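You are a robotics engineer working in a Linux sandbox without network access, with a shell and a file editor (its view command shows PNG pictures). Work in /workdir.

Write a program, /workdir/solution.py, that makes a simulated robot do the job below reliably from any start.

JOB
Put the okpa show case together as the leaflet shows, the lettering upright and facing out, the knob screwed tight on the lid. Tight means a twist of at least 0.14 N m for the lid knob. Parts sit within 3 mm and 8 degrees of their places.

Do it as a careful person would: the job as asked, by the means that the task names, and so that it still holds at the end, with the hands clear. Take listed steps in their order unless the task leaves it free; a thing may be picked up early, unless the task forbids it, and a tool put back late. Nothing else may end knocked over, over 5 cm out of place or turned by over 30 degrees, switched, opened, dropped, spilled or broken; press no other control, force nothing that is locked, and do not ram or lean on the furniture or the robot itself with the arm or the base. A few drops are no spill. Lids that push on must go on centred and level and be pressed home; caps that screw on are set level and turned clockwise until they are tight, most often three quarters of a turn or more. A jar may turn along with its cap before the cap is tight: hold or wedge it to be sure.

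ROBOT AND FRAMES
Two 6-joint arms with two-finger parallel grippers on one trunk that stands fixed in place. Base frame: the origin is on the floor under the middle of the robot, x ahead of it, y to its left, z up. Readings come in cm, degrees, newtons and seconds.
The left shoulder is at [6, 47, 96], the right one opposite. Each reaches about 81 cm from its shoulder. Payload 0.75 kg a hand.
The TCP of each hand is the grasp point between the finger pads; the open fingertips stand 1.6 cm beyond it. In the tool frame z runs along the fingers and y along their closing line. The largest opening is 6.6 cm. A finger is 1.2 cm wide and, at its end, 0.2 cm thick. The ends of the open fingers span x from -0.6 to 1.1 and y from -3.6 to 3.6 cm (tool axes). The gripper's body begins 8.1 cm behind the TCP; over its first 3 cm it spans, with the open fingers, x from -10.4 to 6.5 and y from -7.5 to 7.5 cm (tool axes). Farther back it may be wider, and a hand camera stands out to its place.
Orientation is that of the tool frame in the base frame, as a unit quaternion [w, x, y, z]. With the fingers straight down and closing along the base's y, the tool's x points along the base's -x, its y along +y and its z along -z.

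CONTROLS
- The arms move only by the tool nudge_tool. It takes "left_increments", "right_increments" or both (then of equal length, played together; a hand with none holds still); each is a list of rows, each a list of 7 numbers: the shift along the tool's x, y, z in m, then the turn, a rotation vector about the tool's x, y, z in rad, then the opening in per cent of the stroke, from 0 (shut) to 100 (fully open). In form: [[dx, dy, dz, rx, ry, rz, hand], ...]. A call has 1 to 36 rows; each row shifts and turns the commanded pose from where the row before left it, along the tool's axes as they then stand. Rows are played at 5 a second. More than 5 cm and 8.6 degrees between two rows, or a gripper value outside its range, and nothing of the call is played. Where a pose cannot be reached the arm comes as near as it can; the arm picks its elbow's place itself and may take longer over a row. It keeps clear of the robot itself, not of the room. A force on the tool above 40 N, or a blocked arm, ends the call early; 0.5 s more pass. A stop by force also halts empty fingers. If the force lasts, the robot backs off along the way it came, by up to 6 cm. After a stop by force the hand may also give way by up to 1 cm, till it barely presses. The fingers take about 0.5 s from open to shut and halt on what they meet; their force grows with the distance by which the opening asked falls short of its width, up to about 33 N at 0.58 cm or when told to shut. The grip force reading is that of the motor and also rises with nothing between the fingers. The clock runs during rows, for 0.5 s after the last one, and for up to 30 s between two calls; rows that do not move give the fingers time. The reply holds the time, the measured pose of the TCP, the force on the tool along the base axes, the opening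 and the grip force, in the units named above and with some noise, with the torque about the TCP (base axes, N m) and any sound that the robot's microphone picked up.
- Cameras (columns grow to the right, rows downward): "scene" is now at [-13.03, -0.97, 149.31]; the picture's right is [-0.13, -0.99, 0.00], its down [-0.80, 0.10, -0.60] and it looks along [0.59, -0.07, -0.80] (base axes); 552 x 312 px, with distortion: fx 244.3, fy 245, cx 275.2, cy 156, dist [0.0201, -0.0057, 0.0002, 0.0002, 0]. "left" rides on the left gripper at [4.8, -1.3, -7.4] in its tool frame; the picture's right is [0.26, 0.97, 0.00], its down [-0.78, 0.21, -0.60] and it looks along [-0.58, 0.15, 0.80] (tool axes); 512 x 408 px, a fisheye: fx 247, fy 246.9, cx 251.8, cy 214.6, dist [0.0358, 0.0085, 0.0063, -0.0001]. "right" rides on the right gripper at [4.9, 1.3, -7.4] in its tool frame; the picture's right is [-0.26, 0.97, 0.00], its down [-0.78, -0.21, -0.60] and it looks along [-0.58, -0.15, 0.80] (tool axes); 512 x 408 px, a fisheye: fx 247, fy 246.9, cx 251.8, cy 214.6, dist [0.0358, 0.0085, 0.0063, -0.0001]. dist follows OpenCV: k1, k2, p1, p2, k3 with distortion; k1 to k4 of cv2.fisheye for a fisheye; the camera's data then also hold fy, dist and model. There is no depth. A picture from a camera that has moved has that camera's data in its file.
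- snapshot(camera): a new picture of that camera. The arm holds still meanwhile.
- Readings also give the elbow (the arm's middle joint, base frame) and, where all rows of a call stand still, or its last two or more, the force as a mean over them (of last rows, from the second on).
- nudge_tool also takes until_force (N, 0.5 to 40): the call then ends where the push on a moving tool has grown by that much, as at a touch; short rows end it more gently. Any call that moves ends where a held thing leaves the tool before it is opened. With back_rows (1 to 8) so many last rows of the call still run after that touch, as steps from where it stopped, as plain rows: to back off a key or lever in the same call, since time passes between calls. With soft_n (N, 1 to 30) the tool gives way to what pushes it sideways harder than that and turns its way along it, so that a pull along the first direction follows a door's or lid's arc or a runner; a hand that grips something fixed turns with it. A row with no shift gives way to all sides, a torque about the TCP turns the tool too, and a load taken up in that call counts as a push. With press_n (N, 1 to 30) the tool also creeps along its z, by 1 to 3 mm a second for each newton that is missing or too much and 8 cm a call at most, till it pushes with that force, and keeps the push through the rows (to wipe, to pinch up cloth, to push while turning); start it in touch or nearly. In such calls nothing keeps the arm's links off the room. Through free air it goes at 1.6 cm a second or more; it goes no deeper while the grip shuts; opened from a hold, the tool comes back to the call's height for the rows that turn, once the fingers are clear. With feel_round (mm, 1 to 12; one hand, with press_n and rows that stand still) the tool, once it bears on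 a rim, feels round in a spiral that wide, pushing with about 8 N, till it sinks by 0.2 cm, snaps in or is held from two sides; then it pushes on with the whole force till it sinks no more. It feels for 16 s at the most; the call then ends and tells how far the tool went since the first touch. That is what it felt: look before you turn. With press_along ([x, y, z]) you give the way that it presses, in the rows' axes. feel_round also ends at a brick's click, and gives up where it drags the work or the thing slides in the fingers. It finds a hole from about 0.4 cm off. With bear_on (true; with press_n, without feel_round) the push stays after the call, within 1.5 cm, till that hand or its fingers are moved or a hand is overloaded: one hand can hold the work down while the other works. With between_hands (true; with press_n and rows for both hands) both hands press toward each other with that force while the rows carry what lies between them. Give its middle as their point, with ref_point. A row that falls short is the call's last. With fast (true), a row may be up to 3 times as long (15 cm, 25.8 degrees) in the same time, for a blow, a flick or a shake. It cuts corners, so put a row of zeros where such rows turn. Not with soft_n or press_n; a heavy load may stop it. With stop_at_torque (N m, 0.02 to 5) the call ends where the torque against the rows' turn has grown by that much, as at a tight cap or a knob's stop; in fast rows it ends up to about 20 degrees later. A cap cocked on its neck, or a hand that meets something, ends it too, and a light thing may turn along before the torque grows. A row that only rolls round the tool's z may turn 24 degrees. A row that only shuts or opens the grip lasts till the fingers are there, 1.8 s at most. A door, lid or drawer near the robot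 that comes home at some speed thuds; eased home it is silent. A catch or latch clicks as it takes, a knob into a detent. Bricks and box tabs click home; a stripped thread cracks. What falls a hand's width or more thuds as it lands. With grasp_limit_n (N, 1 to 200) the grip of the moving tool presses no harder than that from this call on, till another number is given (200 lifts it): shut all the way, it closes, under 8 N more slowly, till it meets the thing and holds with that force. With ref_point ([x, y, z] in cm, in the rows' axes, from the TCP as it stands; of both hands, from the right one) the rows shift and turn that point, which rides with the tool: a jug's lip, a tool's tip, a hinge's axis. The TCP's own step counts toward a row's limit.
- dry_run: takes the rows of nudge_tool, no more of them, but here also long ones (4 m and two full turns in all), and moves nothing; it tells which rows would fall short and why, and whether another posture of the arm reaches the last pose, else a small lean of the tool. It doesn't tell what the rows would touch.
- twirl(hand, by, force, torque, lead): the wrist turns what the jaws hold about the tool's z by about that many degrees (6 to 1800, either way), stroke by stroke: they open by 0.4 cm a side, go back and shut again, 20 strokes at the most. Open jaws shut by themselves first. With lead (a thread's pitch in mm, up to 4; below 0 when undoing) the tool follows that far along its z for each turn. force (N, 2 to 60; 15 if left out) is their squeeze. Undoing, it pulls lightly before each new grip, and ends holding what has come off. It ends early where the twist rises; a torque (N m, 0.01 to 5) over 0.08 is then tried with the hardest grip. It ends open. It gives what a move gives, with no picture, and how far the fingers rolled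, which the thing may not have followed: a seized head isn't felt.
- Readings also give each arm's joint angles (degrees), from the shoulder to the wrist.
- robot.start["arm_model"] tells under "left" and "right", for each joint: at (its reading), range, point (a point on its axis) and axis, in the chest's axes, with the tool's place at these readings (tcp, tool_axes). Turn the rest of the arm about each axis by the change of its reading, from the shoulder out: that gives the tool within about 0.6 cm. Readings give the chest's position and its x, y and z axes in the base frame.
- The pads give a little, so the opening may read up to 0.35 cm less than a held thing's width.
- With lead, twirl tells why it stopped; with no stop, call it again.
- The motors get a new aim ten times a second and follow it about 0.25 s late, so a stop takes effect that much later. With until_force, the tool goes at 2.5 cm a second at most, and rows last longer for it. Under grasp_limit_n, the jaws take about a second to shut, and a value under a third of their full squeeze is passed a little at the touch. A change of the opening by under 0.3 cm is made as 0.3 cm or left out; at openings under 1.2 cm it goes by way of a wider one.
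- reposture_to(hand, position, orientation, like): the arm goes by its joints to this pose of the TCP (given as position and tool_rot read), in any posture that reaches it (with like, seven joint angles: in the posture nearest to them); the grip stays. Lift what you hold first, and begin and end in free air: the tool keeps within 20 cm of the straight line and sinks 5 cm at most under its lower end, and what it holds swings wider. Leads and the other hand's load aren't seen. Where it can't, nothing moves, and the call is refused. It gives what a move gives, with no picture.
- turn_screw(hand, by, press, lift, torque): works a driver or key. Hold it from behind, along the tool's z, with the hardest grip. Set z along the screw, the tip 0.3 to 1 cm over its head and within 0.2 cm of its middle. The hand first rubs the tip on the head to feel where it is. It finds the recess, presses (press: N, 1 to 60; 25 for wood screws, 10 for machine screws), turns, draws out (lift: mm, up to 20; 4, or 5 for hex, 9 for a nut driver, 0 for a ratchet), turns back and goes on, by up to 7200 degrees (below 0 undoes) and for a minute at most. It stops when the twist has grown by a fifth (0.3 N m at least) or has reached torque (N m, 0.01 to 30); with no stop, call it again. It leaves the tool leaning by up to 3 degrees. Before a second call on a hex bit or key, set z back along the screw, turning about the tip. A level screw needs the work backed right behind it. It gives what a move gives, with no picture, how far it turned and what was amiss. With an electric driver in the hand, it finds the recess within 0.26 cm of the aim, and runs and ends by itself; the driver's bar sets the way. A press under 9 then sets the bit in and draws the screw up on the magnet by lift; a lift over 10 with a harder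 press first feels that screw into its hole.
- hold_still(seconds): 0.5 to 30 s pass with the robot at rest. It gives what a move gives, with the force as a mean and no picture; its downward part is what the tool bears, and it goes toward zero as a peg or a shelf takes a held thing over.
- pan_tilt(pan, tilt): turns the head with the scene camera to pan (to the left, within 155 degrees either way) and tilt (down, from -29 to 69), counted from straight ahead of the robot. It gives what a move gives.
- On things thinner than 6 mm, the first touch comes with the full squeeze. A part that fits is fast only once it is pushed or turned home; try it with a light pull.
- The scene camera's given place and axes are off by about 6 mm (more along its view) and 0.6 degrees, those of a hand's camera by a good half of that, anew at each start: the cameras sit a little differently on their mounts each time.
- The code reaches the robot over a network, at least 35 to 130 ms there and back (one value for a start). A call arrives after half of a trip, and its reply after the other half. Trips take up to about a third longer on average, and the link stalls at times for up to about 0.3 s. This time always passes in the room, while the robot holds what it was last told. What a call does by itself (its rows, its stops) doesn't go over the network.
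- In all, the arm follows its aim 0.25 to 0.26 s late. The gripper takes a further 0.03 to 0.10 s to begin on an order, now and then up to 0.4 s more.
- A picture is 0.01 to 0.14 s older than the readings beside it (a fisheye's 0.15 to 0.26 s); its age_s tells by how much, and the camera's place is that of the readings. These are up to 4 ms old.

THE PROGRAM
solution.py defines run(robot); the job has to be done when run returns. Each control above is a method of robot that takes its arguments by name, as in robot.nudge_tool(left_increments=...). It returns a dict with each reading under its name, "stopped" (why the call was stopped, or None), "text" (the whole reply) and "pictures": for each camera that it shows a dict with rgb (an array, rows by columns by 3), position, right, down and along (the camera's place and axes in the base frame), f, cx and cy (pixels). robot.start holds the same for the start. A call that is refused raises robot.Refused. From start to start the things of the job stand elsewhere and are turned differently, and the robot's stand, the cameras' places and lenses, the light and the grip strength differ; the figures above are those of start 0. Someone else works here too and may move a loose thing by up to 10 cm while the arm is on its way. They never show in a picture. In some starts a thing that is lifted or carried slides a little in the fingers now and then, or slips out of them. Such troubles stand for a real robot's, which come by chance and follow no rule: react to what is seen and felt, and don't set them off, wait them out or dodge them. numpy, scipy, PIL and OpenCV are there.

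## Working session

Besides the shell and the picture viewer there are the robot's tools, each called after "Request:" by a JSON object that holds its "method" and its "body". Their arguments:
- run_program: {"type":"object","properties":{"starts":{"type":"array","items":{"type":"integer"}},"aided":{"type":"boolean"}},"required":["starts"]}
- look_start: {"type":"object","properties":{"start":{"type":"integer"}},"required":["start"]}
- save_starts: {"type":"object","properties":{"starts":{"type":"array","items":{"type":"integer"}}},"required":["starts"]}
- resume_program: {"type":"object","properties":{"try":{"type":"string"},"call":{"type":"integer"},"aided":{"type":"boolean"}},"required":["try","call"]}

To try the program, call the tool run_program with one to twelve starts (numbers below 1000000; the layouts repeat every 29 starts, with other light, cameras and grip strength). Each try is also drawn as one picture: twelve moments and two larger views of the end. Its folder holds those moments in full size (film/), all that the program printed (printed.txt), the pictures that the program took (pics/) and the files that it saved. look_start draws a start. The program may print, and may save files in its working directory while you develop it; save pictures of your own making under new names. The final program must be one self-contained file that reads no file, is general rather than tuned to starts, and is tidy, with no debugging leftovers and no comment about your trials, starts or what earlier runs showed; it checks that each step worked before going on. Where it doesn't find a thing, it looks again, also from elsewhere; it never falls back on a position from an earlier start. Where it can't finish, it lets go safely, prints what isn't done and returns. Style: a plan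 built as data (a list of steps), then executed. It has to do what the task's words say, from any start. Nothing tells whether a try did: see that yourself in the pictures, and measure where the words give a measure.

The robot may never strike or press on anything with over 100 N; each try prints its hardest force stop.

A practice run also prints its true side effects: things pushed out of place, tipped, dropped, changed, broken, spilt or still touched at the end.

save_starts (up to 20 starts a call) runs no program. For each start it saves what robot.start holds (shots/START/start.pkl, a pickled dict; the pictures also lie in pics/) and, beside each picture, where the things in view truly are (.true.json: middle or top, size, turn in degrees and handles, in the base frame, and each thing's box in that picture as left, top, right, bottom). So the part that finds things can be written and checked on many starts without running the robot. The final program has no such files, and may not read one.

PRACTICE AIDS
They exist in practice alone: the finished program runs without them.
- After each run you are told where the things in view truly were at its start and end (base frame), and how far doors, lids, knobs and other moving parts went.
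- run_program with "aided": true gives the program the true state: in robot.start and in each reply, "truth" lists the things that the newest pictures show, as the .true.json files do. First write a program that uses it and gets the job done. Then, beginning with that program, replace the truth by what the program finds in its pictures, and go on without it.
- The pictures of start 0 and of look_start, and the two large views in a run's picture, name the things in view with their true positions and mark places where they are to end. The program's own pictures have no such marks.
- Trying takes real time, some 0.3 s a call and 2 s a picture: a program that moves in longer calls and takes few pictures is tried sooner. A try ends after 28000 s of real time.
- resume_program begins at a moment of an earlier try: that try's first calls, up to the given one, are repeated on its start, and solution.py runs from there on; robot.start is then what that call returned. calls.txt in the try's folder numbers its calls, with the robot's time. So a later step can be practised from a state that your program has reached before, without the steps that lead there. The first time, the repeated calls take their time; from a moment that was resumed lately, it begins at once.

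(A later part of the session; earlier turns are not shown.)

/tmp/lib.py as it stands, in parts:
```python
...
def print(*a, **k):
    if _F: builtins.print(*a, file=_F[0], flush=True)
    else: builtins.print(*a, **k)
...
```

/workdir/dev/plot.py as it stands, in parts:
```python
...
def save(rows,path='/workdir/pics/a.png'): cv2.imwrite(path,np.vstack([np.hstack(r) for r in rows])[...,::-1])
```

View /workdir/runs/053_start151/film.png

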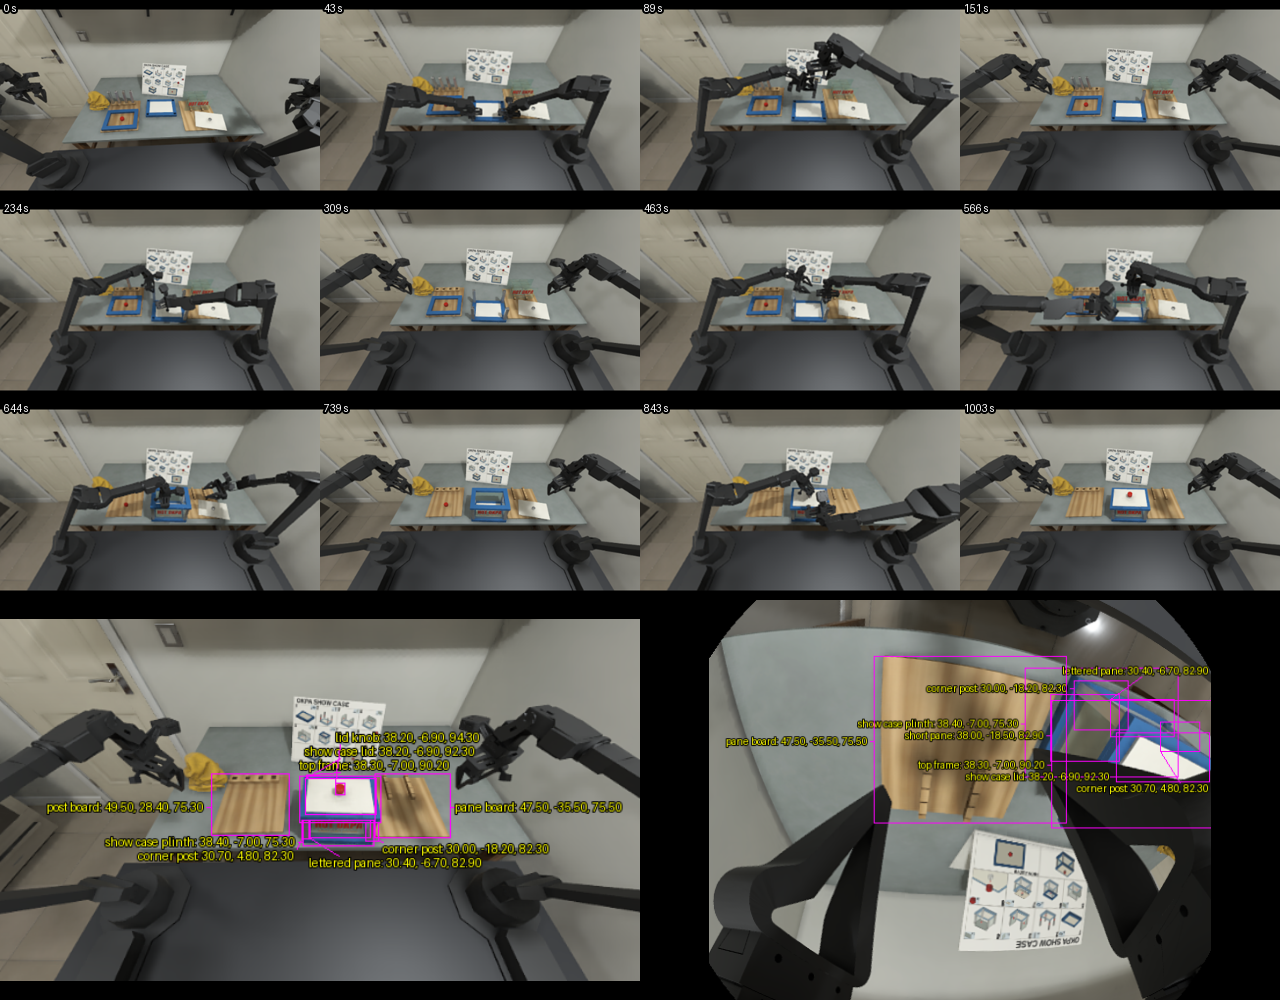

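View /workdir/runs/053_start154/film.png

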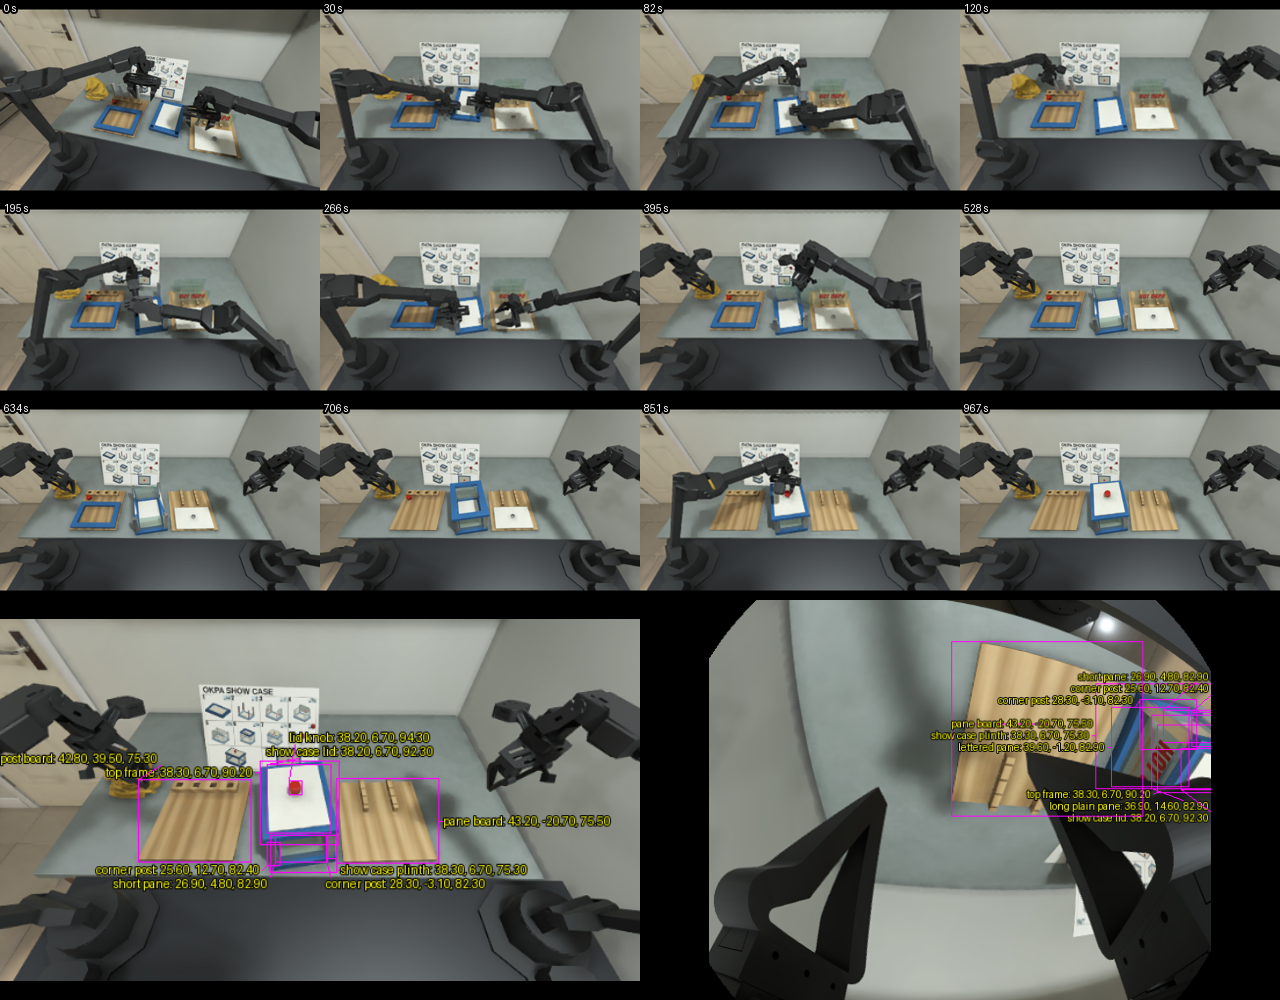

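```bash
cd /workdir && cat dev/twist.py; ls runs/053_start151 runs/053_start151/film
```

```text
import glob,pickle,numpy as np
from scipy.spatial.transform import Rotation as R
for d in sorted(glob.glob('/workdir/runs/043_*')):
    log=pickle.load(open(d+'/log.pkl','rb'))['log']
    rows=[]
    for n,k,o in log[-70:]:
        if n!='nudge_tool': continue
        for s in ('left','right'):
            inc=k.get(s+'_increments')
            if inc and inc[0][6]==0 and np.abs(np.array(inc)[:,:5]).max()<1e-5 and abs(np.array(inc)[:,5].sum())>1e-3:
                w,*v=o[s+'_tool_rot'];z=R.from_quat([*v,w]).as_matrix()[:,2]
                rows.append((round(float(np.degrees(np.array(inc)[:,5].sum())),1),round(float(-z@o[s+'_ft_torque']),2)))
    print(d[-8:],[t for a,t in rows if a>10],'|',[t for a,t in rows if 0<a<10])
runs/053_start151:
calls.txt
film
film.png
pics
printed.txt
solution.py

runs/053_start151/film:
00_0s.png
01_43s.png
02_89s.png
03_151s.png
04_234s.png
05_309s.png
06_463s.png
07_566s.png
08_644s.png
09_739s.png
10_843s.png
11_1003s.png
```

```bash
cd /workdir && tail -15 runs/053_start151/calls.txt | cut -c1-220; python3 - <<'E'
import glob
from PIL import Image, ImageDraw
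ims=[]
for d in sorted(glob.glob('runs/053_*')):
    f=sorted(glob.glob(d+'/film/*.png'))[-1]
    im=Image.open(f).convert('RGB');w,h=im.size
    c=im.crop((int(w*.27),int(h*.2),int(w*.73),int(h*.78))).resize((480,340),Image.LANCZOS)
    ImageDraw.Draw(c).text((4,4),d[-8:],fill=(255,255,0));ims.append(c)
print(w,h)
S=Image.new('RGB',(480*4,340*3))
for i,c in enumerate(ims): S.paste(c,(480*(i%4),340*(i//4)))
S.save('pics/ends053.png')
E
```

```text
588 976.6 s nudge_tool
589 978.2 s nudge_tool
590 979.8 s nudge_tool
591 981.4 s nudge_tool
592 983.0 s nudge_tool
593 984.6 s nudge_tool
594 986.2 s nudge_tool
595 988.6 s nudge_tool
596 988.7 s snapshot
597 989.0 s snapshot
598 993.0 s nudge_tool
599 993.1 s snapshot
600 994.8 s hold_still
601 998.2 s nudge_tool
602 1002.9 s nudge_tool
640 400
```

View /workdir/pics/ends053.png

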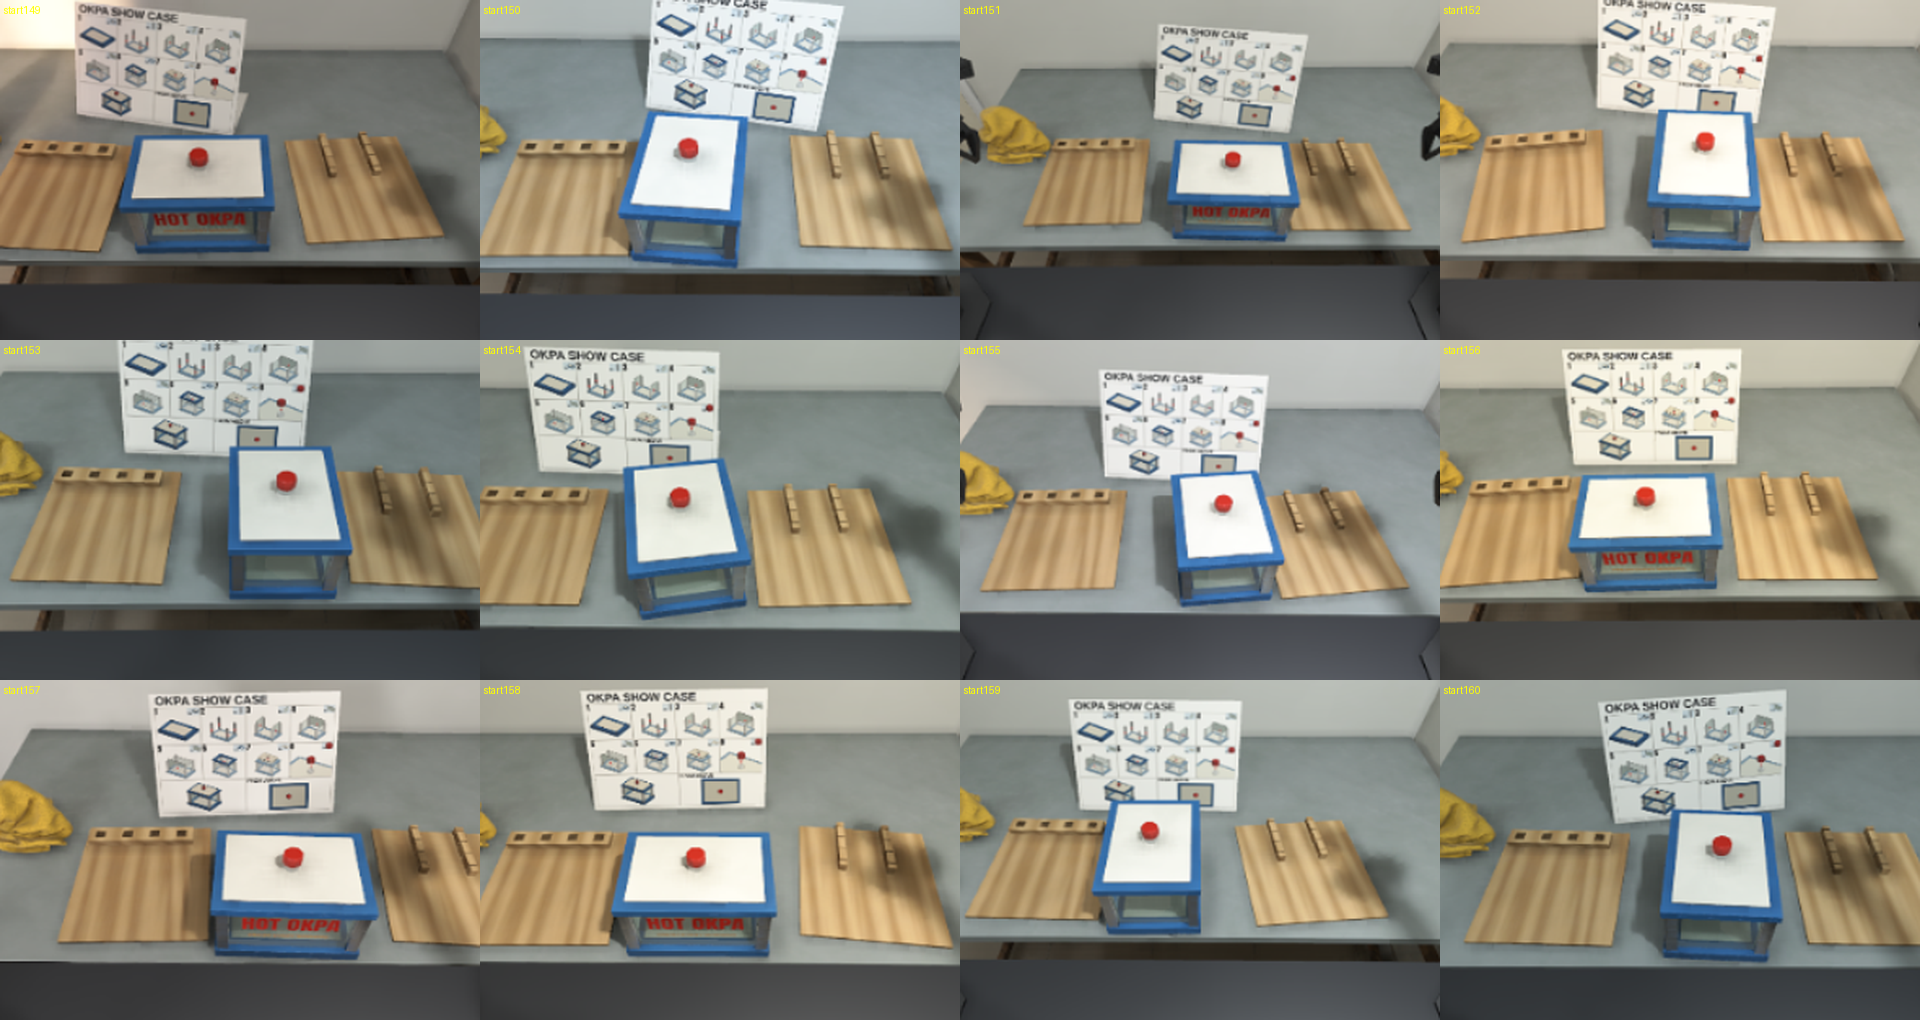

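Request:
{"method": "run_program", "body": {"starts": [161,162,163,164,165,166,167,168,169,170,171,172]}}

```text
start 161: the program ran to its end; ended at 995 s after 560 calls; force stops 0; side effects: none; picture: runs/054_start161/film.png
truly, at the start (base frame, cm): show case plinth middle [40.5, 2.4, 75.3], turned 14.0 degrees; corner post middle [55.3, 45.9, 82.6], turned 92.0 degrees; corner post middle [55.5, 39.9, 82.6], turned -88.0 degrees; corner post middle [55.8, 33.9, 82.6], turned -178.0 degrees; corner post middle [56.0, 27.9, 82.6], turned 2.0 degrees; top frame middle [37.7, 34.7, 75.8], turned -88.0 degrees; lettered pane middle [46.1, -25.5, 81.2], turned -90.0 degrees; short pane middle [49.8, -25.5, 81.2], turned -90.0 degrees; short pane middle [53.5, -25.5, 81.2], turned -90.0 degrees; long plain pane middle [57.2, -25.5, 81.2], turned -90.0 degrees; show case lid middle [34.7, -25.5, 76.8], turned -90.0 degrees; lid knob middle [56.4, 22.1, 76.1], turned 31.0 degrees; pane board middle [42.5, -25.5, 75.5], turned -90.0 degrees; yellow t-shirt middle [60.0, 64.4, 77.5], its own corners (two of the hem, then the upper outer ends) [[59.5, 56.4, 74.2], [57.7, 63.9, 74.1], [69.8, 66.1, 74.1], [52.7, 58.4, 74.3]], the middle of its top edge [65.2, 73.6, 74.2], 17% lying open
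truly, at the end (base frame, cm): show case plinth middle [38.2, 5.9, 75.3], turned 14.0 degrees; corner post middle [51.3, 0.8, 82.3], turned 104.0 degrees; corner post middle [29.0, -4.6, 82.3], turned 13.0 degrees; corner post middle [25.1, 10.9, 82.3], turned -76.0 degrees; top frame middle [38.2, 5.8, 90.2], turned 13.0 degrees; lettered pane middle [40.2, -1.9, 82.9], turned 13.0 degrees; short pane middle [27.1, 3.2, 82.9], turned 104.0 degrees; long plain pane middle [36.3, 13.6, 82.9], turned -167.0 degrees; show case lid middle [38.1, 5.8, 92.3], turned 13.0 degrees; lid knob middle [38.1, 5.8, 94.3], turned 11.0 degrees; post board middle [43.2, 34.9, 75.3], turned -88.0 degrees; pane board middle [42.5, -25.5, 75.5], turned -90.0 degrees
slide in short pane 2: the arm stopped on its way: stopped in row 5 (right hand): the held thing left the tool; the commanded pose is now the measured one
slide in short pane 2: the short pane has shifted in the fingers
The show case is together.

start 162: the program ran to its end; ended at 896 s after 530 calls; force stops 0; side effects: none; picture: runs/054_start162/film.png
truly, at the start (base frame, cm): show case plinth middle [46.4, 4.5, 75.3], turned 19.0 degrees; corner post middle [62.3, 48.2, 82.6], turned 88.0 degrees; corner post middle [62.1, 42.2, 82.6], turned -92.0 degrees; corner post middle [61.9, 36.2, 82.6], turned 178.0 degrees; corner post middle [61.7, 30.2, 82.6], turned -2.0 degrees; top frame middle [44.0, 38.4, 75.8], turned -92.0 degrees; lettered pane middle [51.0, -27.7, 81.2], turned -84.0 degrees; short pane middle [54.7, -27.3, 81.2], turned -84.0 degrees; short pane middle [58.4, -26.9, 81.2], turned -84.0 degrees; long plain pane middle [62.0, -26.5, 81.2], turned -84.0 degrees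; show case lid middle [39.7, -28.9, 76.8], turned -84.0 degrees; lid knob middle [60.6, 22.7, 75.7], turned 147.0 degrees; pane board middle [47.4, -28.1, 75.5], turned -84.0 degrees; yellow t-shirt middle [65.0, 64.4, 77.5], its own corners (two of the hem, then the upper outer ends) [[64.5, 56.3, 74.2], [62.7, 63.9, 74.1], [74.8, 66.0, 74.1], [57.7, 58.3, 74.3]], the middle of its top edge [70.3, 73.6, 74.2], 17% lying open
truly, at the end (base frame, cm): show case plinth middle [42.4, 9.5, 75.3], turned 7.0 degrees; corner post middle [30.0, 16.0, 82.3], turned -83.0 degrees; corner post middle [31.9, 0.2, 82.3], turned 7.0 degrees; top frame middle [42.3, 9.6, 90.2], turned 7.0 degrees; lettered pane middle [43.3, 1.6, 82.9], turned 7.0 degrees; short pane middle [30.9, 8.1, 82.9], turned -83.0 degrees; long plain pane middle [41.3, 17.5, 82.9], turned 7.0 degrees; show case lid middle [42.2, 9.6, 92.3], turned -173.0 degrees; lid knob middle [42.2, 9.6, 94.3], turned 104.0 degrees; post board middle [49.5, 38.2, 75.3], turned -92.0 degrees; pane board middle [47.4, -28.1, 75.5], turned -84.0 degrees
stand post 2 in the plinth: the post has shifted in the fingers
The show case is together.

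start 163: the program ran to its end; ended at 901 s after 515 calls; force stops 0; side effects: none; picture: runs/054_start163/film.png
truly, at the start (base frame, cm): show case plinth middle [49.2, -6.7, 75.3], turned -177.0 degrees; corner post middle [60.5, 32.4, 82.6], turned 89.0 degrees; corner post middle [60.4, 26.4, 82.6], turned -91.0 degrees; corner post middle [60.4, 20.4, 82.6], turned 179.0 degrees; corner post middle [60.3, 14.4, 82.6], turned -1.0 degrees; top frame middle [42.4, 22.1, 75.8], turned -91.0 degrees; lettered pane middle [51.3, -38.8, 81.2], turned -100.0 degrees; short pane middle [54.9, -39.4, 81.2], turned -100.0 degrees; short pane middle [58.6, -40.1, 81.2], turned -100.0 degrees; long plain pane middle [62.2, -40.7, 81.2], turned -100.0 degrees; show case lid middle [38.9, -37.9, 76.8], turned 77.0 degrees; lid knob middle [55.0, 11.7, 76.1], turned 82.0 degrees; yellow t-shirt middle [65.0, 49.4, 77.5], its own corners (two of the hem, then the upper outer ends) [[64.5, 41.3, 74.2], [62.7, 48.9, 74.1], [74.8, 51.0, 74.1], [57.7, 43.3, 74.3]], the middle of its top edge [70.3, 58.6, 74.2], 17% lying open
truly, at the end (base frame, cm): show case plinth middle [41.5, -8.6, 75.3], turned 180.0 degrees; corner post middle [30.0, -16.5, 82.3], turned 0.0 degrees; corner post middle [53.1, -0.7, 82.3], turned 179.0 degrees; corner post middle [53.0, -16.7, 82.3], turned 89.0 degrees; corner post middle [30.1, -0.5, 82.3], turned -91.0 degrees; top frame middle [41.5, -8.6, 90.2], turned -1.0 degrees; lettered pane middle [41.4, -16.6, 82.9], turned -1.0 degrees; short pane middle [30.0, -8.4, 82.9], turned -91.0 degrees; long plain pane middle [41.7, -0.5, 82.9], turned 179.0 degrees; show case lid middle [41.5, -8.6, 92.3],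 turned -1.0 degrees; lid knob middle [41.5, -8.6, 94.3], turned 5.0 degrees; pane board middle [47.8, -38.2, 75.5], turned -100.0 degrees; post board middle [47.9, 22.0, 75.3], turned -91.0 degrees
The show case is together.

start 164: the program ran to its end; ended at 941 s after 580 calls; force stops 0; side effects: none; picture: runs/054_start164/film.png
truly, at the start (base frame, cm): show case plinth middle [45.2, 0.1, 75.3], turned 170.0 degrees; corner post middle [61.5, 44.7, 82.6], turned 88.0 degrees; corner post middle [61.3, 38.7, 82.6], turned -92.0 degrees; corner post middle [61.1, 32.7, 82.6], turned 178.0 degrees; corner post middle [60.9, 26.7, 82.6], turned -2.0 degrees; top frame middle [43.2, 34.7, 75.8], turned -92.0 degrees; lettered pane middle [51.4, -29.7, 81.2], turned -91.0 degrees; short pane middle [55.1, -29.7, 81.2], turned -91.0 degrees; short pane middle [58.8, -29.8, 81.2], turned -91.0 degrees; long plain pane middle [62.5, -29.8, 81.2], turned -91.0 degrees; show case lid middle [40.4, -26.9, 76.8], turned 82.0 degrees; lid knob middle [55.2, 21.4, 76.1], turned 178.0 degrees; pane board middle [47.8, -29.7, 75.5], turned -91.0 degrees; yellow t-shirt middle [65.0, 64.4, 77.5], its own corners (two of the hem, then the upper outer ends) [[64.5, 56.3, 74.2], [62.7, 63.9, 74.1], [74.8, 66.0, 74.1], [57.7, 58.3, 74.3]], the middle of its top edge [70.3, 73.6, 74.2], 17% lying open; post board middle [48.7, 34.6, 75.3], turned -92.0 degrees
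truly, at the end (base frame, cm): show case plinth middle [41.2, 6.8, 75.3], turned 176.0 degrees; corner post middle [53.3, 13.9, 82.3], turned 176.0 degrees; corner post middle [29.1, -0.4, 82.3], turned -4.0 degrees; corner post middle [30.3, 15.6, 82.3], turned -95.0 degrees; top frame middle [41.3, 6.7, 90.2], turned -4.0 degrees; lettered pane middle [40.6, -1.2, 82.9], turned -4.0 degrees; short pane middle [29.7, 7.6, 82.9], turned -95.0 degrees; long plain pane middle [41.9, 14.7, 82.9], turned -5.0 degrees; show case lid middle [41.2, 6.7, 92.3], turned 175.0 degrees; lid knob middle [41.2, 6.7, 94.3], turned -152.0 degrees; post board middle [48.7, 34.6, 75.3], turned -92.0 degrees; pane board middle [47.8, -29.7, 75.5], turned -91.0 degrees
The show case is together.

start 165: the program ran to its end; ended at 939 s after 552 calls; force stops 0; side effects: none; picture: runs/054_start165/film.png
truly, at the start (base frame, cm): show case plinth middle [44.6, 1.2, 75.3], turned 22.0 degrees; corner post middle [58.3, 42.6, 82.6], turned 93.0 degrees; corner post middle [58.6, 36.6, 82.6], turned -87.0 degrees; corner post middle [58.9, 30.6, 82.6], turned -177.0 degrees; corner post middle [59.2, 24.6, 82.6], turned 3.0 degrees; top frame middle [40.8, 31.2, 75.8], turned -87.0 degrees; lettered pane middle [50.8, -29.9, 81.2], turned -88.0 degrees; short pane middle [54.5, -29.8, 81.2], turned -88.0 degrees; short pane middle [58.2, -29.7, 81.2], turned -88.0 degrees; long plain pane middle [61.9, -29.6, 81.2], turned -88.0 degrees; show case lid middle [38.5, -26.9, 76.8], turned 101.0 degrees; lid knob middle [40.8, 30.7, 76.1], turned 93.0 degrees; yellow t-shirt middle [65.0, 59.4, 77.5], its own corners (two of the hem, then the upper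 outer ends) [[64.5, 51.3, 74.2], [62.7, 58.9, 74.1], [74.8, 61.0, 74.1], [57.7, 53.3, 74.3]], the middle of its top edge [70.3, 68.6, 74.2], 17% lying open
truly, at the end (base frame, cm): show case plinth middle [41.2, 5.4, 75.3], turned 4.0 degrees; corner post middle [52.1, 14.2, 82.3], turned -176.0 degrees; corner post middle [30.2, -3.3, 82.3], turned 3.0 degrees; corner post middle [29.1, 12.6, 82.4], turned -86.0 degrees; top frame middle [41.1, 5.5, 90.2], turned 4.0 degrees; lettered pane middle [41.7, -2.6, 82.9], turned 4.0 degrees; short pane middle [29.7, 4.6, 82.9], turned -86.0 degrees; show case lid middle [41.1, 5.5, 92.3], turned -177.0 degrees; lid knob middle [41.1, 5.5, 94.3], turned 100.0 degrees; post board middle [46.3, 31.5, 75.3], turned -87.0 degrees; pane board middle [47.2, -30.0, 75.5], turned -88.0 degrees
set the knob on the stud: the knob has shifted in the fingers
The show case is together.

start 166: the program ran to its end; ended at 909 s after 515 calls; force stops 0; side effects: none; picture: runs/054_start166/film.png
truly, at the start (base frame, cm): show case plinth middle [50.2, -1.8, 75.3], turned -164.0 degrees; corner post middle [60.2, 39.0, 82.6], turned 94.0 degrees; corner post middle [60.6, 33.0, 82.6], turned -86.0 degrees; corner post middle [60.9, 27.0, 82.6], turned -176.0 degrees; corner post middle [61.3, 21.0, 82.6], turned 4.0 degrees; top frame middle [42.9, 27.4, 75.8], turned -86.0 degrees; lettered pane middle [51.1, -31.7, 81.2], turned -90.0 degrees; short pane middle [54.8, -31.7, 81.2], turned -90.0 degrees; short pane middle [58.5, -31.7, 81.2], turned -90.0 degrees; long plain pane middle [62.2, -31.7, 81.2], turned -90.0 degrees; show case lid middle [37.8, -36.1, 76.8], turned 80.0 degrees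; lid knob middle [42.9, 26.9, 76.1], turned 94.0 degrees; post board middle [48.4, 27.7, 75.3], turned -86.0 degrees; show case leaflet middle [77.9, 9.4, 87.3], turned -87.0 degrees; pane board middle [47.5, -31.7, 75.5], turned -90.0 degrees
truly, at the end (base frame, cm): show case plinth middle [41.2, -6.5, 75.3], turned -176.0 degrees; corner post middle [30.2, -15.3, 82.3], turned 3.0 degrees; corner post middle [52.1, 2.2, 82.3], turned -176.0 degrees; corner post middle [53.2, -13.8, 82.3], turned 94.0 degrees; corner post middle [29.2, 0.7, 82.3], turned -87.0 degrees; top frame middle [41.2, -6.6, 90.2], turned 3.0 degrees; lettered pane middle [41.7, -14.5, 82.9], turned 4.0 degrees; short pane middle [29.7, -7.2, 82.9], turned -86.0 degrees; long plain pane middle [40.7, 1.4, 82.9], turned -176.0 degrees; show case lid middle [41.2, -6.6, 92.3], turned 3.0 degrees; lid knob middle [41.2, -6.6, 94.3], turned -47.0 degrees; pane board middle [47.5, -31.7, 75.5], turned -90.0 degrees; post board middle [48.4, 27.7, 75.3], turned -86.0 degrees
The show case is together.

start 167: the program ran to its end; ended at 953 s after 542 calls; force stops 0; side effects: none; picture: runs/054_start167/film.png
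truly, at the start (base frame, cm): show case plinth middle [45.0, -8.6, 75.3], turned 163.0 degrees; corner post middle [61.4, 37.7, 82.6], turned 92.0 degrees; corner post middle [61.5, 31.7, 82.6], turned -88.0 degrees; corner post middle [61.7, 25.7, 82.6], turned -178.0 degrees; corner post middle [61.9, 19.7, 82.6], turned 2.0 degrees; top frame middle [43.7, 26.7, 75.8], turned -88.0 degrees; lettered pane middle [51.0, -40.9, 81.2], turned -80.0 degrees; short pane middle [54.7, -40.3, 81.2], turned -80.0 degrees; short pane middle [58.3, -39.7, 81.2], turned -80.0 degrees; long plain pane middle [61.9, -39.0, 81.2], turned -80.0 degrees; show case lid middle [41.3, -43.6, 76.8], turned 98.0 degrees; lid knob middle [56.7, 27.2, 76.1], turned -74.0 degrees; pane board middle [47.5, -41.5, 75.5], turned -80.0 degrees; post board middle [49.2, 26.8, 75.3], turned -88.0 degrees
truly, at the end (base frame, cm): show case plinth middle [41.8, -8.9, 75.3], turned 175.0 degrees; corner post middle [29.6, -15.9, 82.4], turned -5.0 degrees; corner post middle [31.1, 0.1, 82.4], turned -95.0 degrees; corner post middle [54.0, -2.0, 82.3], turned 175.0 degrees; corner post middle [52.5, -17.9, 82.3], turned 84.0 degrees; top frame middle [41.8, -8.9, 90.2], turned -5.0 degrees; lettered pane middle [41.0, -16.9, 82.9], turned -5.0 degrees; short pane middle [30.3, -7.8, 82.9], turned 85.0 degrees; show case lid middle [41.8, -8.8, 92.3], turned 175.0 degrees; lid knob middle [41.8, -8.8, 94.3], turned -158.0 degrees; pane board middle [47.5, -41.5, 75.5], turned -80.0 degrees; post board middle [49.2, 26.8, 75.3], turned -88.0 degrees
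slide in the lettered pane, lettering outward: the arm stopped on its way: stopped in row 13 (right hand): the held thing left the tool; the commanded pose is now the measured one
set the knob on the stud: the knob has shifted in the fingers
The show case is together.

start 168: the program ran to its end; ended at 912 s after 536 calls; force stops 0; side effects: none; picture: runs/054_start168/film.png
truly, at the start (base frame, cm): show case plinth middle [44.6, -7.5, 75.3], turned -178.0 degrees; corner post middle [55.6, 36.4, 82.6], turned 94.0 degrees; corner post middle [56.0, 30.5, 82.6], turned -86.0 degrees; corner post middle [56.4, 24.5, 82.6], turned -176.0 degrees; corner post middle [56.8, 18.5, 82.6], turned 4.0 degrees; top frame middle [38.3, 24.7, 75.8], turned -86.0 degrees; lettered pane middle [46.8, -33.8, 81.2], turned -87.0 degrees; short pane middle [50.5, -33.6, 81.2], turned -87.0 degrees; short pane middle [54.2, -33.4, 81.2], turned -87.0 degrees; long plain pane middle [57.9, -33.1, 81.2], turned -87.0 degrees; show case lid middle [37.8, -40.7, 76.8], turned -87.0 degrees; lid knob middle [38.4, 24.2, 76.1], turned 94.0 degrees; pane board middle [43.2, -33.9, 75.5], turned -87.0 degrees; post board middle [43.8, 25.1, 75.3], turned -86.0 degrees; show case leaflet middle [76.7, -11.7, 87.3], turned -95.0 degrees
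truly, at the end (base frame, cm): show case plinth middle [37.0, -7.5, 75.3], turned -179.0 degrees; corner post middle [25.6, -15.7, 82.3], turned 1.0 degrees; corner post middle [48.4, 0.6, 82.3], turned -179.0 degrees; corner post middle [25.4, 0.3, 82.3], turned -89.0 degrees; top frame middle [37.1, -7.5, 90.2], turned 1.0 degrees; lettered pane middle [37.1, -15.5, 82.9], turned 1.0 degrees; short pane middle [25.5, -7.7, 82.9], turned -89.0 degrees; long plain pane middle [36.9, 0.5, 82.9], turned -179.0 degrees; show case lid middle [37.1, -7.4, 92.3], turned 1.0 degrees; lid knob middle [37.1, -7.4, 94.3], turned -44.0 degrees; pane board middle [43.2, -33.9, 75.5], turned -87.0 degrees; post board middle [43.8, 25.1, 75.3], turned -86.0 degrees; yellow t-shirt middle [60.0, 54.4, 77.5], its own corners (two of the hem, then the upper outer ends) [[59.5, 46.3, 74.2], [57.7, 53.9, 74.1], [69.8, 56.0, 74.1], [52.7, 48.3, 74.3]], the middle of its top edge [65.3, 63.6, 74.2], 17% lying open
The show case is together.

start 169: the program ran to its end; ended at 975 s after 554 calls; force stops 0; side effects: none; picture: runs/054_start169/film.png
truly, at the start (base frame, cm): show case plinth middle [43.7, 1.7, 75.3], turned -176.0 degrees; corner post middle [55.0, 43.1, 82.6], turned 95.0 degrees; corner post middle [55.5, 37.1, 82.6], turned -85.0 degrees; corner post middle [55.9, 31.1, 82.6], turned -175.0 degrees; corner post middle [56.4, 25.2, 82.6], turned 5.0 degrees; top frame middle [37.9, 31.2, 75.8], turned -85.0 degrees; lettered pane middle [46.2, -29.5, 81.2], turned -97.0 degrees; short pane middle [49.8, -29.9, 81.2], turned -97.0 degrees; short pane middle [53.5, -30.4, 81.2], turned -97.0 degrees; long plain pane middle [57.2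, -30.8, 81.2], turned -97.0 degrees; show case lid middle [34.8, -28.1, 76.8], turned -97.0 degrees; lid knob middle [52.2, 24.7, 76.1], turned -2.0 degrees; pane board middle [42.6, -29.0, 75.5], turned -97.0 degrees; yellow t-shirt middle [60.0, 59.4, 77.5], its own corners (two of the hem, then the upper outer ends) [[59.5, 51.3, 74.2], [57.7, 58.9, 74.1], [69.8, 61.0, 74.1], [52.7, 53.3, 74.3]], the middle of its top edge [65.3, 68.6, 74.2], 17% lying open
truly, at the end (base frame, cm): show case plinth middle [36.9, 4.2, 75.3], turned 180.0 degrees; corner post middle [25.4, 12.3, 82.3], turned -90.0 degrees; corner post middle [25.3, -3.7, 82.3], turned -1.0 degrees; top frame middle [36.9, 4.2, 90.2], turned -1.0 degrees; lettered pane middle [36.8, -3.8, 82.9], turned -1.0 degrees; short pane middle [25.4, 4.4, 82.9], turned 90.0 degrees; long plain pane middle [36.9, 12.2, 82.9], turned -1.0 degrees; show case lid middle [36.8, 4.3, 92.3], turned 179.0 degrees; lid knob middle [36.8, 4.3, 94.3], turned -1.0 degrees; post board middle [43.4, 31.7, 75.3], turned -86.0 degrees; pane board middle [42.6, -29.0, 75.5], turned -97.0 degrees
stand post 2 in the plinth: the post did not come free
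The show case is together.

start 170: the program ran to its end; ended at 936 s after 532 calls; force stops 0; side effects: none; picture: runs/054_start170/film.png
truly, at the start (base frame, cm): show case plinth middle [47.2, -2.8, 75.3], turned -87.0 degrees; corner post middle [57.6, 40.7, 82.6], turned 88.0 degrees; corner post middle [57.4, 34.7, 82.6], turned -92.0 degrees; corner post middle [57.1, 28.7, 82.6], turned 178.0 degrees; corner post middle [56.9, 22.7, 82.6], turned -2.0 degrees; top frame middle [39.2, 30.9, 75.8], turned -92.0 degrees; lettered pane middle [46.2, -33.1, 81.2], turned -85.0 degrees; short pane middle [49.9, -32.7, 81.2], turned -85.0 degrees; short pane middle [53.5, -32.4, 81.2], turned -85.0 degrees; long plain pane middle [57.2, -32.1, 81.2], turned -85.0 degrees; show case lid middle [34.8, -34.0, 76.8], turned -85.0 degrees; lid knob middle [39.2, 30.4, 76.1], turned 88.0 degrees; pane board middle [42.6, -33.4, 75.5], turned -85.0 degrees; yellow t-shirt middle [60.0, 59.4, 77.5], its own corners (two of the hem, then the upper outer ends) [[59.5, 51.3, 74.2], [57.7, 58.9, 74.1], [69.8, 61.0, 74.1], [52.7, 53.3, 74.3]], the middle of its top edge [65.3, 68.6, 74.2], 17% lying open
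truly, at the end (base frame, cm): show case plinth middle [33.5, 1.4, 75.3], turned -92.0 degrees; corner post middle [25.9, 13.2, 82.3], turned -92.0 degrees; corner post middle [25.1, -9.8, 82.3], turned -2.0 degrees; top frame middle [33.4, 1.4, 90.2], turned 88.0 degrees; lettered pane middle [25.5, 1.7, 82.9], turned -92.0 degrees; short pane middle [33.0, -10.1, 82.9], turned -2.0 degrees; show case lid middle [33.4, 1.5, 92.3], turned 88.0 degrees; lid knob middle [33.4, 1.5, 94.3], turned 157.0 degrees; pane board middle [42.6, -33.4, 75.5], turned -85.0 degrees; post board middle [44.7, 30.7, 75.3], turned -92.0 degrees
lay the lid in the frame: the lid is not where it was
set the knob on the stud: the arm stopped on its way: stopped in row 10 (left hand): the held thing left the tool; the commanded pose is now the measured one
The show case is together.

start 171: the program ran to its end; ended at 927 s after 538 calls; force stops 0; side effects: none; picture: runs/054_start171/film.png
truly, at the start (base frame, cm): show case plinth middle [50.5, 9.4, 75.3], turned -103.0 degrees; corner post middle [62.3, 50.6, 82.6], turned 89.0 degrees; corner post middle [62.2, 44.6, 82.6], turned -91.0 degrees; corner post middle [62.2, 38.6, 82.6], turned 179.0 degrees; corner post middle [62.1, 32.6, 82.6], turned -1.0 degrees; top frame middle [44.2, 40.3, 75.8], turned -91.0 degrees; lettered pane middle [51.8, -24.8, 81.2], turned -81.0 degrees; short pane middle [55.5, -24.2, 81.2], turned -81.0 degrees; short pane middle [59.1, -23.7, 81.2], turned -81.0 degrees; long plain pane middle [62.8, -23.1, 81.2], turned -81.0 degrees; show case lid middle [40.5, -26.6, 76.8], turned -81.0 degrees; lid knob middle [44.2, 39.8, 76.1], turned 89.0 degrees; pane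 board middle [48.2, -25.4, 75.5], turned -81.0 degrees; post board middle [49.7, 40.3, 75.3], turned -91.0 degrees
truly, at the end (base frame, cm): show case plinth middle [38.6, 7.3, 75.3], turned -89.0 degrees; corner post middle [30.7, -4.3, 82.3], turned 1.0 degrees; corner post middle [30.4, 18.7, 82.3], turned -90.0 degrees; top frame middle [38.6, 7.3, 90.2], turned 90.0 degrees; lettered pane middle [30.5, 7.2, 82.9], turned -89.0 degrees; short pane middle [38.8, -4.2, 82.9], turned -179.0 degrees; show case lid middle [38.6, 7.4, 92.3], turned -90.0 degrees; lid knob middle [38.6, 7.4, 94.3], turned 140.0 degrees; post board middle [49.7, 40.3, 75.3], turned -91.0 degrees; pane board middle [47.9, -25.5, 75.5], turned -81.0 degrees
The show case is together.

start 172: the program ran to its end; ended at 957 s after 556 calls; force stops 0; side effects: none; picture: runs/054_start172/film.png
truly, at the start (base frame, cm): show case plinth middle [49.7, -0.3, 75.3], turned -23.0 degrees; corner post middle [59.2, 41.2, 82.6], turned 91.0 degrees; corner post middle [59.3, 35.2, 82.6], turned -89.0 degrees; corner post middle [59.4, 29.2, 82.6], turned -179.0 degrees; corner post middle [59.5, 23.2, 82.6], turned 1.0 degrees; top frame middle [41.4, 30.5, 75.8], turned -89.0 degrees; lettered pane middle [50.7, -32.4, 81.2], turned -83.0 degrees; short pane middle [54.4, -32.0, 81.2], turned -83.0 degrees; short pane middle [58.0, -31.5, 81.2], turned -83.0 degrees; long plain pane middle [61.7, -31.0, 81.2], turned -83.0 degrees; show case lid middle [39.4, -33.9, 76.8], turned -83.0 degrees; lid knob middle [41.4, 30.0, 76.1], turned 91.0 degrees; pane board middle [47.1, -32.9, 75.5], turned -83.0 degrees; yellow t-shirt middle [65.0, 59.4, 77.5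], its own corners (two of the hem, then the upper outer ends) [[64.5, 51.4, 74.2], [62.7, 58.9, 74.1], [74.8, 61.1, 74.1], [57.7, 53.4, 74.3]], the middle of its top edge [70.2, 68.6, 74.2], 17% lying open
truly, at the end (base frame, cm): show case plinth middle [41.1, 4.6, 75.3], turned -3.0 degrees; corner post middle [53.0, 12.0, 82.3], turned 176.0 degrees; corner post middle [29.2, -2.9, 82.3], turned -3.0 degrees; corner post middle [30.0, 13.1, 82.3], turned -93.0 degrees; top frame middle [41.1, 4.5, 90.2], turned 177.0 degrees; lettered pane middle [40.7, -3.4, 82.9], turned -3.0 degrees; short pane middle [29.6, 5.2, 82.9], turned -93.0 degrees; long plain pane middle [41.6, 12.6, 82.9], turned -3.0 degrees; show case lid middle [41.0, 4.6, 92.3], turned -4.0 degrees; lid knob middle [41.0, 4.6, 94.3], turned 89.0 degrees; pane board middle [46.9, -33.0, 75.5], turned -83.0 degrees; post board middle [46.9, 30.5, 75.3], turned -89.0 degrees
draw the plinth within reach: the plinth did not follow the fingers
The show case is together.
```

```bash
cd /workdir && python3 - <<'E'
import glob
from PIL import Image, ImageDraw
ims=[]
for d in sorted(glob.glob('runs/054_*')):
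    f=sorted(glob.glob(d+'/film/*.png'))[-1]
    im=Image.open(f).convert('RGB');w,h=im.size
    c=im.crop((int(w*.27),int(h*.2),int(w*.73),int(h*.78))).resize((480,340),Image.LANCZOS)
    ImageDraw.Draw(c).text((4,4),d[-8:],fill=(255,255,0));ims.append(c)
S=Image.new('RGB',(480*4,340*3))
for i,c in enumerate(ims): S.paste(c,(480*(i%4),340*(i//4)))
S.save('pics/ends054.png')
E
cmp solution.py final_v3.py && cmp solution.py runs/054_start172/solution.py && echo same; grep -n "#" solution.py | cut -c1-170; grep -nE "open\(|pickle|import |truth|sleep" solution.py; python3 -m pyflakes solution.py 2>&1 | head; sed -n 1,40p solution.py
```

```text
same
31:# ---------------------------------------------------------------------------------------- geometry
130:# -------------------------------------------------------------------------------------- kinematics
182:# ------------------------------------------------------------------------------------------ shapes
365:# ------------------------------------------------------------------------------------------ vision
579:# ----------------------------------------------------------------------------- estimate of the room
784:# ------------------------------------------------------------------------------------------ motion
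930:# ---------------------------------------------------------------------------------------- planning
1262:# ------------------------------------------------------------------------------------------ finding
1414:# ------------------------------------------------------------------------------------- the workshop
1633:# ------------------------------------------------------------------------------------------ looking
1869:# ----------------------------------------------------------------------------------------- handling
1878:SNUG, TIGHT = 0.1, 0.4  # N m as read, with the wrist's own friction on top of the twist
2345:# ----------------------------------------------------------------------------------------- the plan
6:import contextlib
7:import itertools
8:from collections import Counter
9:from dataclasses import astuple, dataclass, field, replace
10:from functools import cached_property
12:import cv2
13:import numpy as np
14:from scipy.ndimage import gaussian_filter1d, maximum_filter1d
15:from scipy.optimize import linprog
16:from scipy.sparse.csgraph import dijkstra
17:from scipy.spatial import ConvexHull
18:from scipy.spatial.transform import Rotation
python3.13: No module named pyflakes
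"""Builds the okpa show case: plinth, posts, panes, top frame, lid and knob.

Lengths are in cm and angles in degrees.  A pose is a 4 x 4 matrix; a small change of a pose is a
6-vector (shift, rotation vector in radians) along its own axes.
"""
import contextlib
import itertools
from collections import Counter
from dataclasses import astuple, dataclass, field, replace
from functools import cached_property

import cv2
import numpy as np
from scipy.ndimage import gaussian_filter1d, maximum_filter1d
from scipy.optimize import linprog
from scipy.sparse.csgraph import dijkstra
from scipy.spatial import ConvexHull
from scipy.spatial.transform import Rotation

X, Y, Z = np.eye(3)


class Trouble(Exception):
    """A step did not work out."""


class NoWay(Trouble):
    """An arm has no clear way to its goal."""


# ---------------------------------------------------------------------------------------- geometry

def pose(rotation=np.eye(3), position=(0, 0, 0)):
    out = np.eye(4)
    out[:3, :3], out[:3, 3] = rotation, position
    return out


def shift(x=0.0, y=0.0, z=0.0):
    return pose(position=(x, y, z))
```

View /workdir/pics/ends054.png

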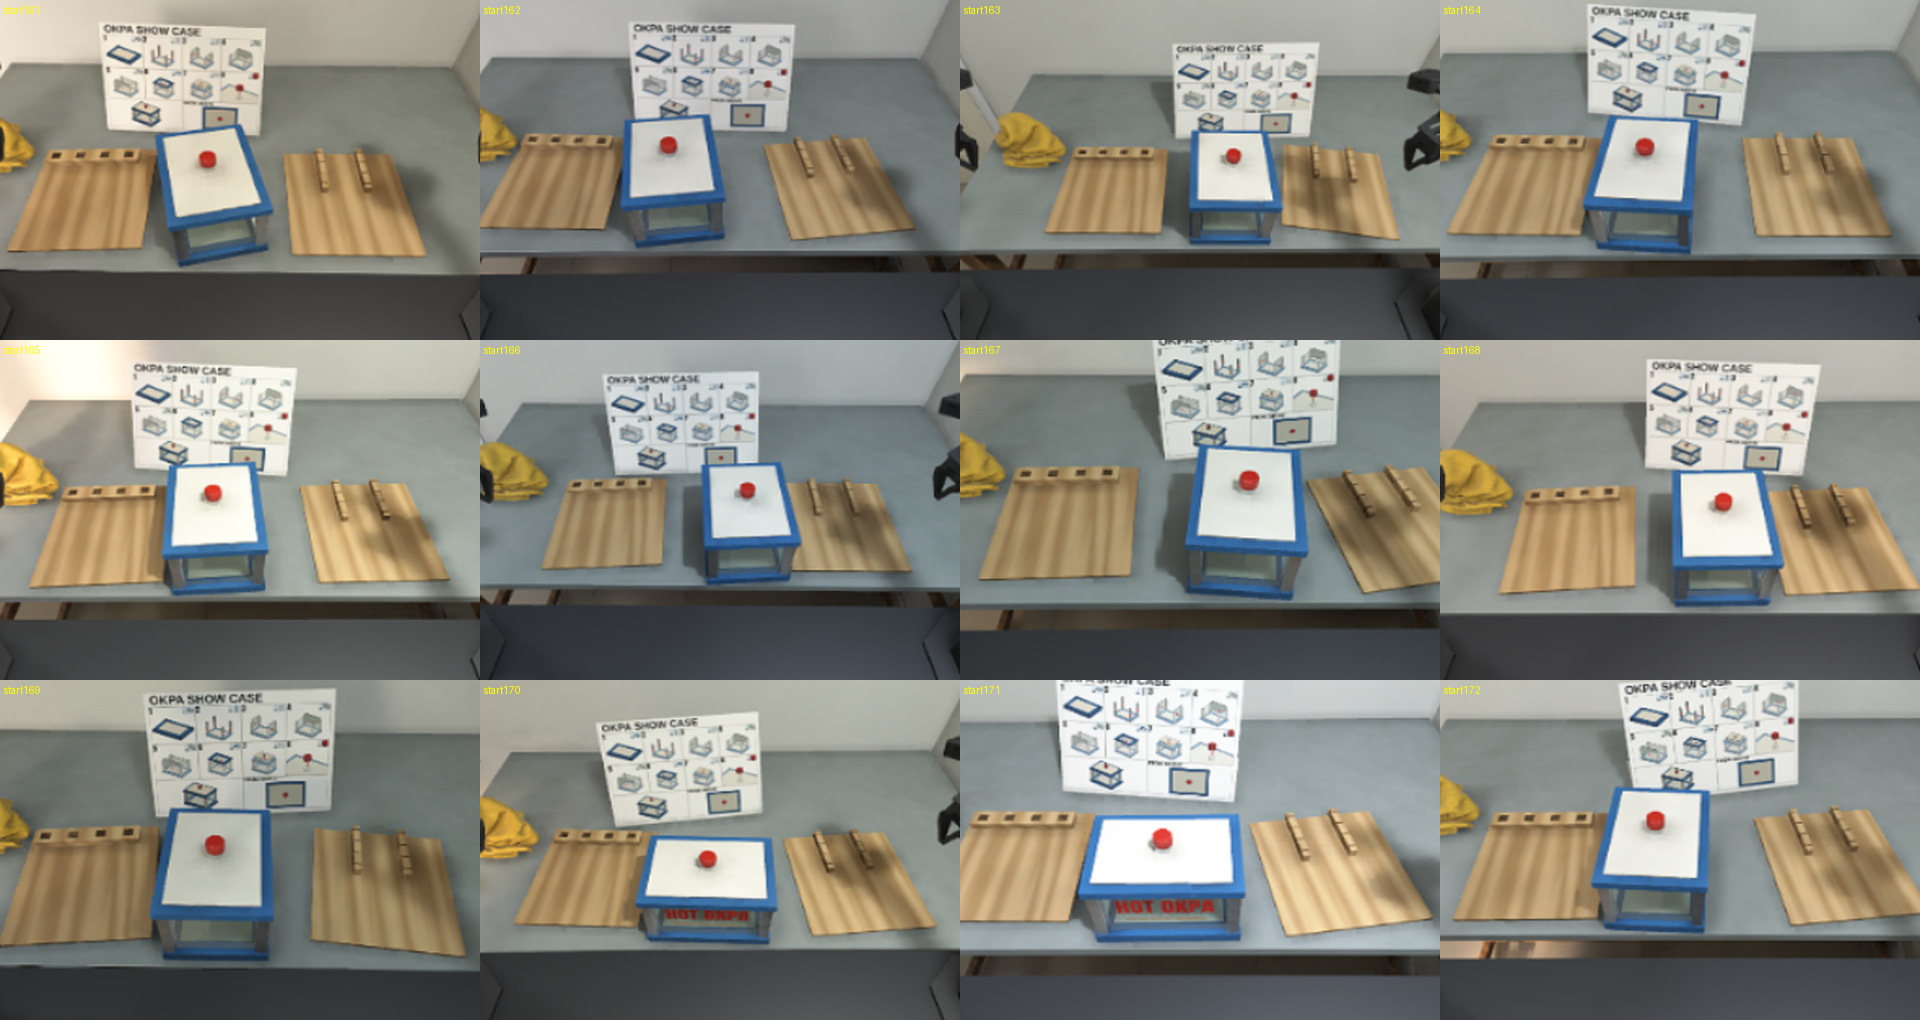

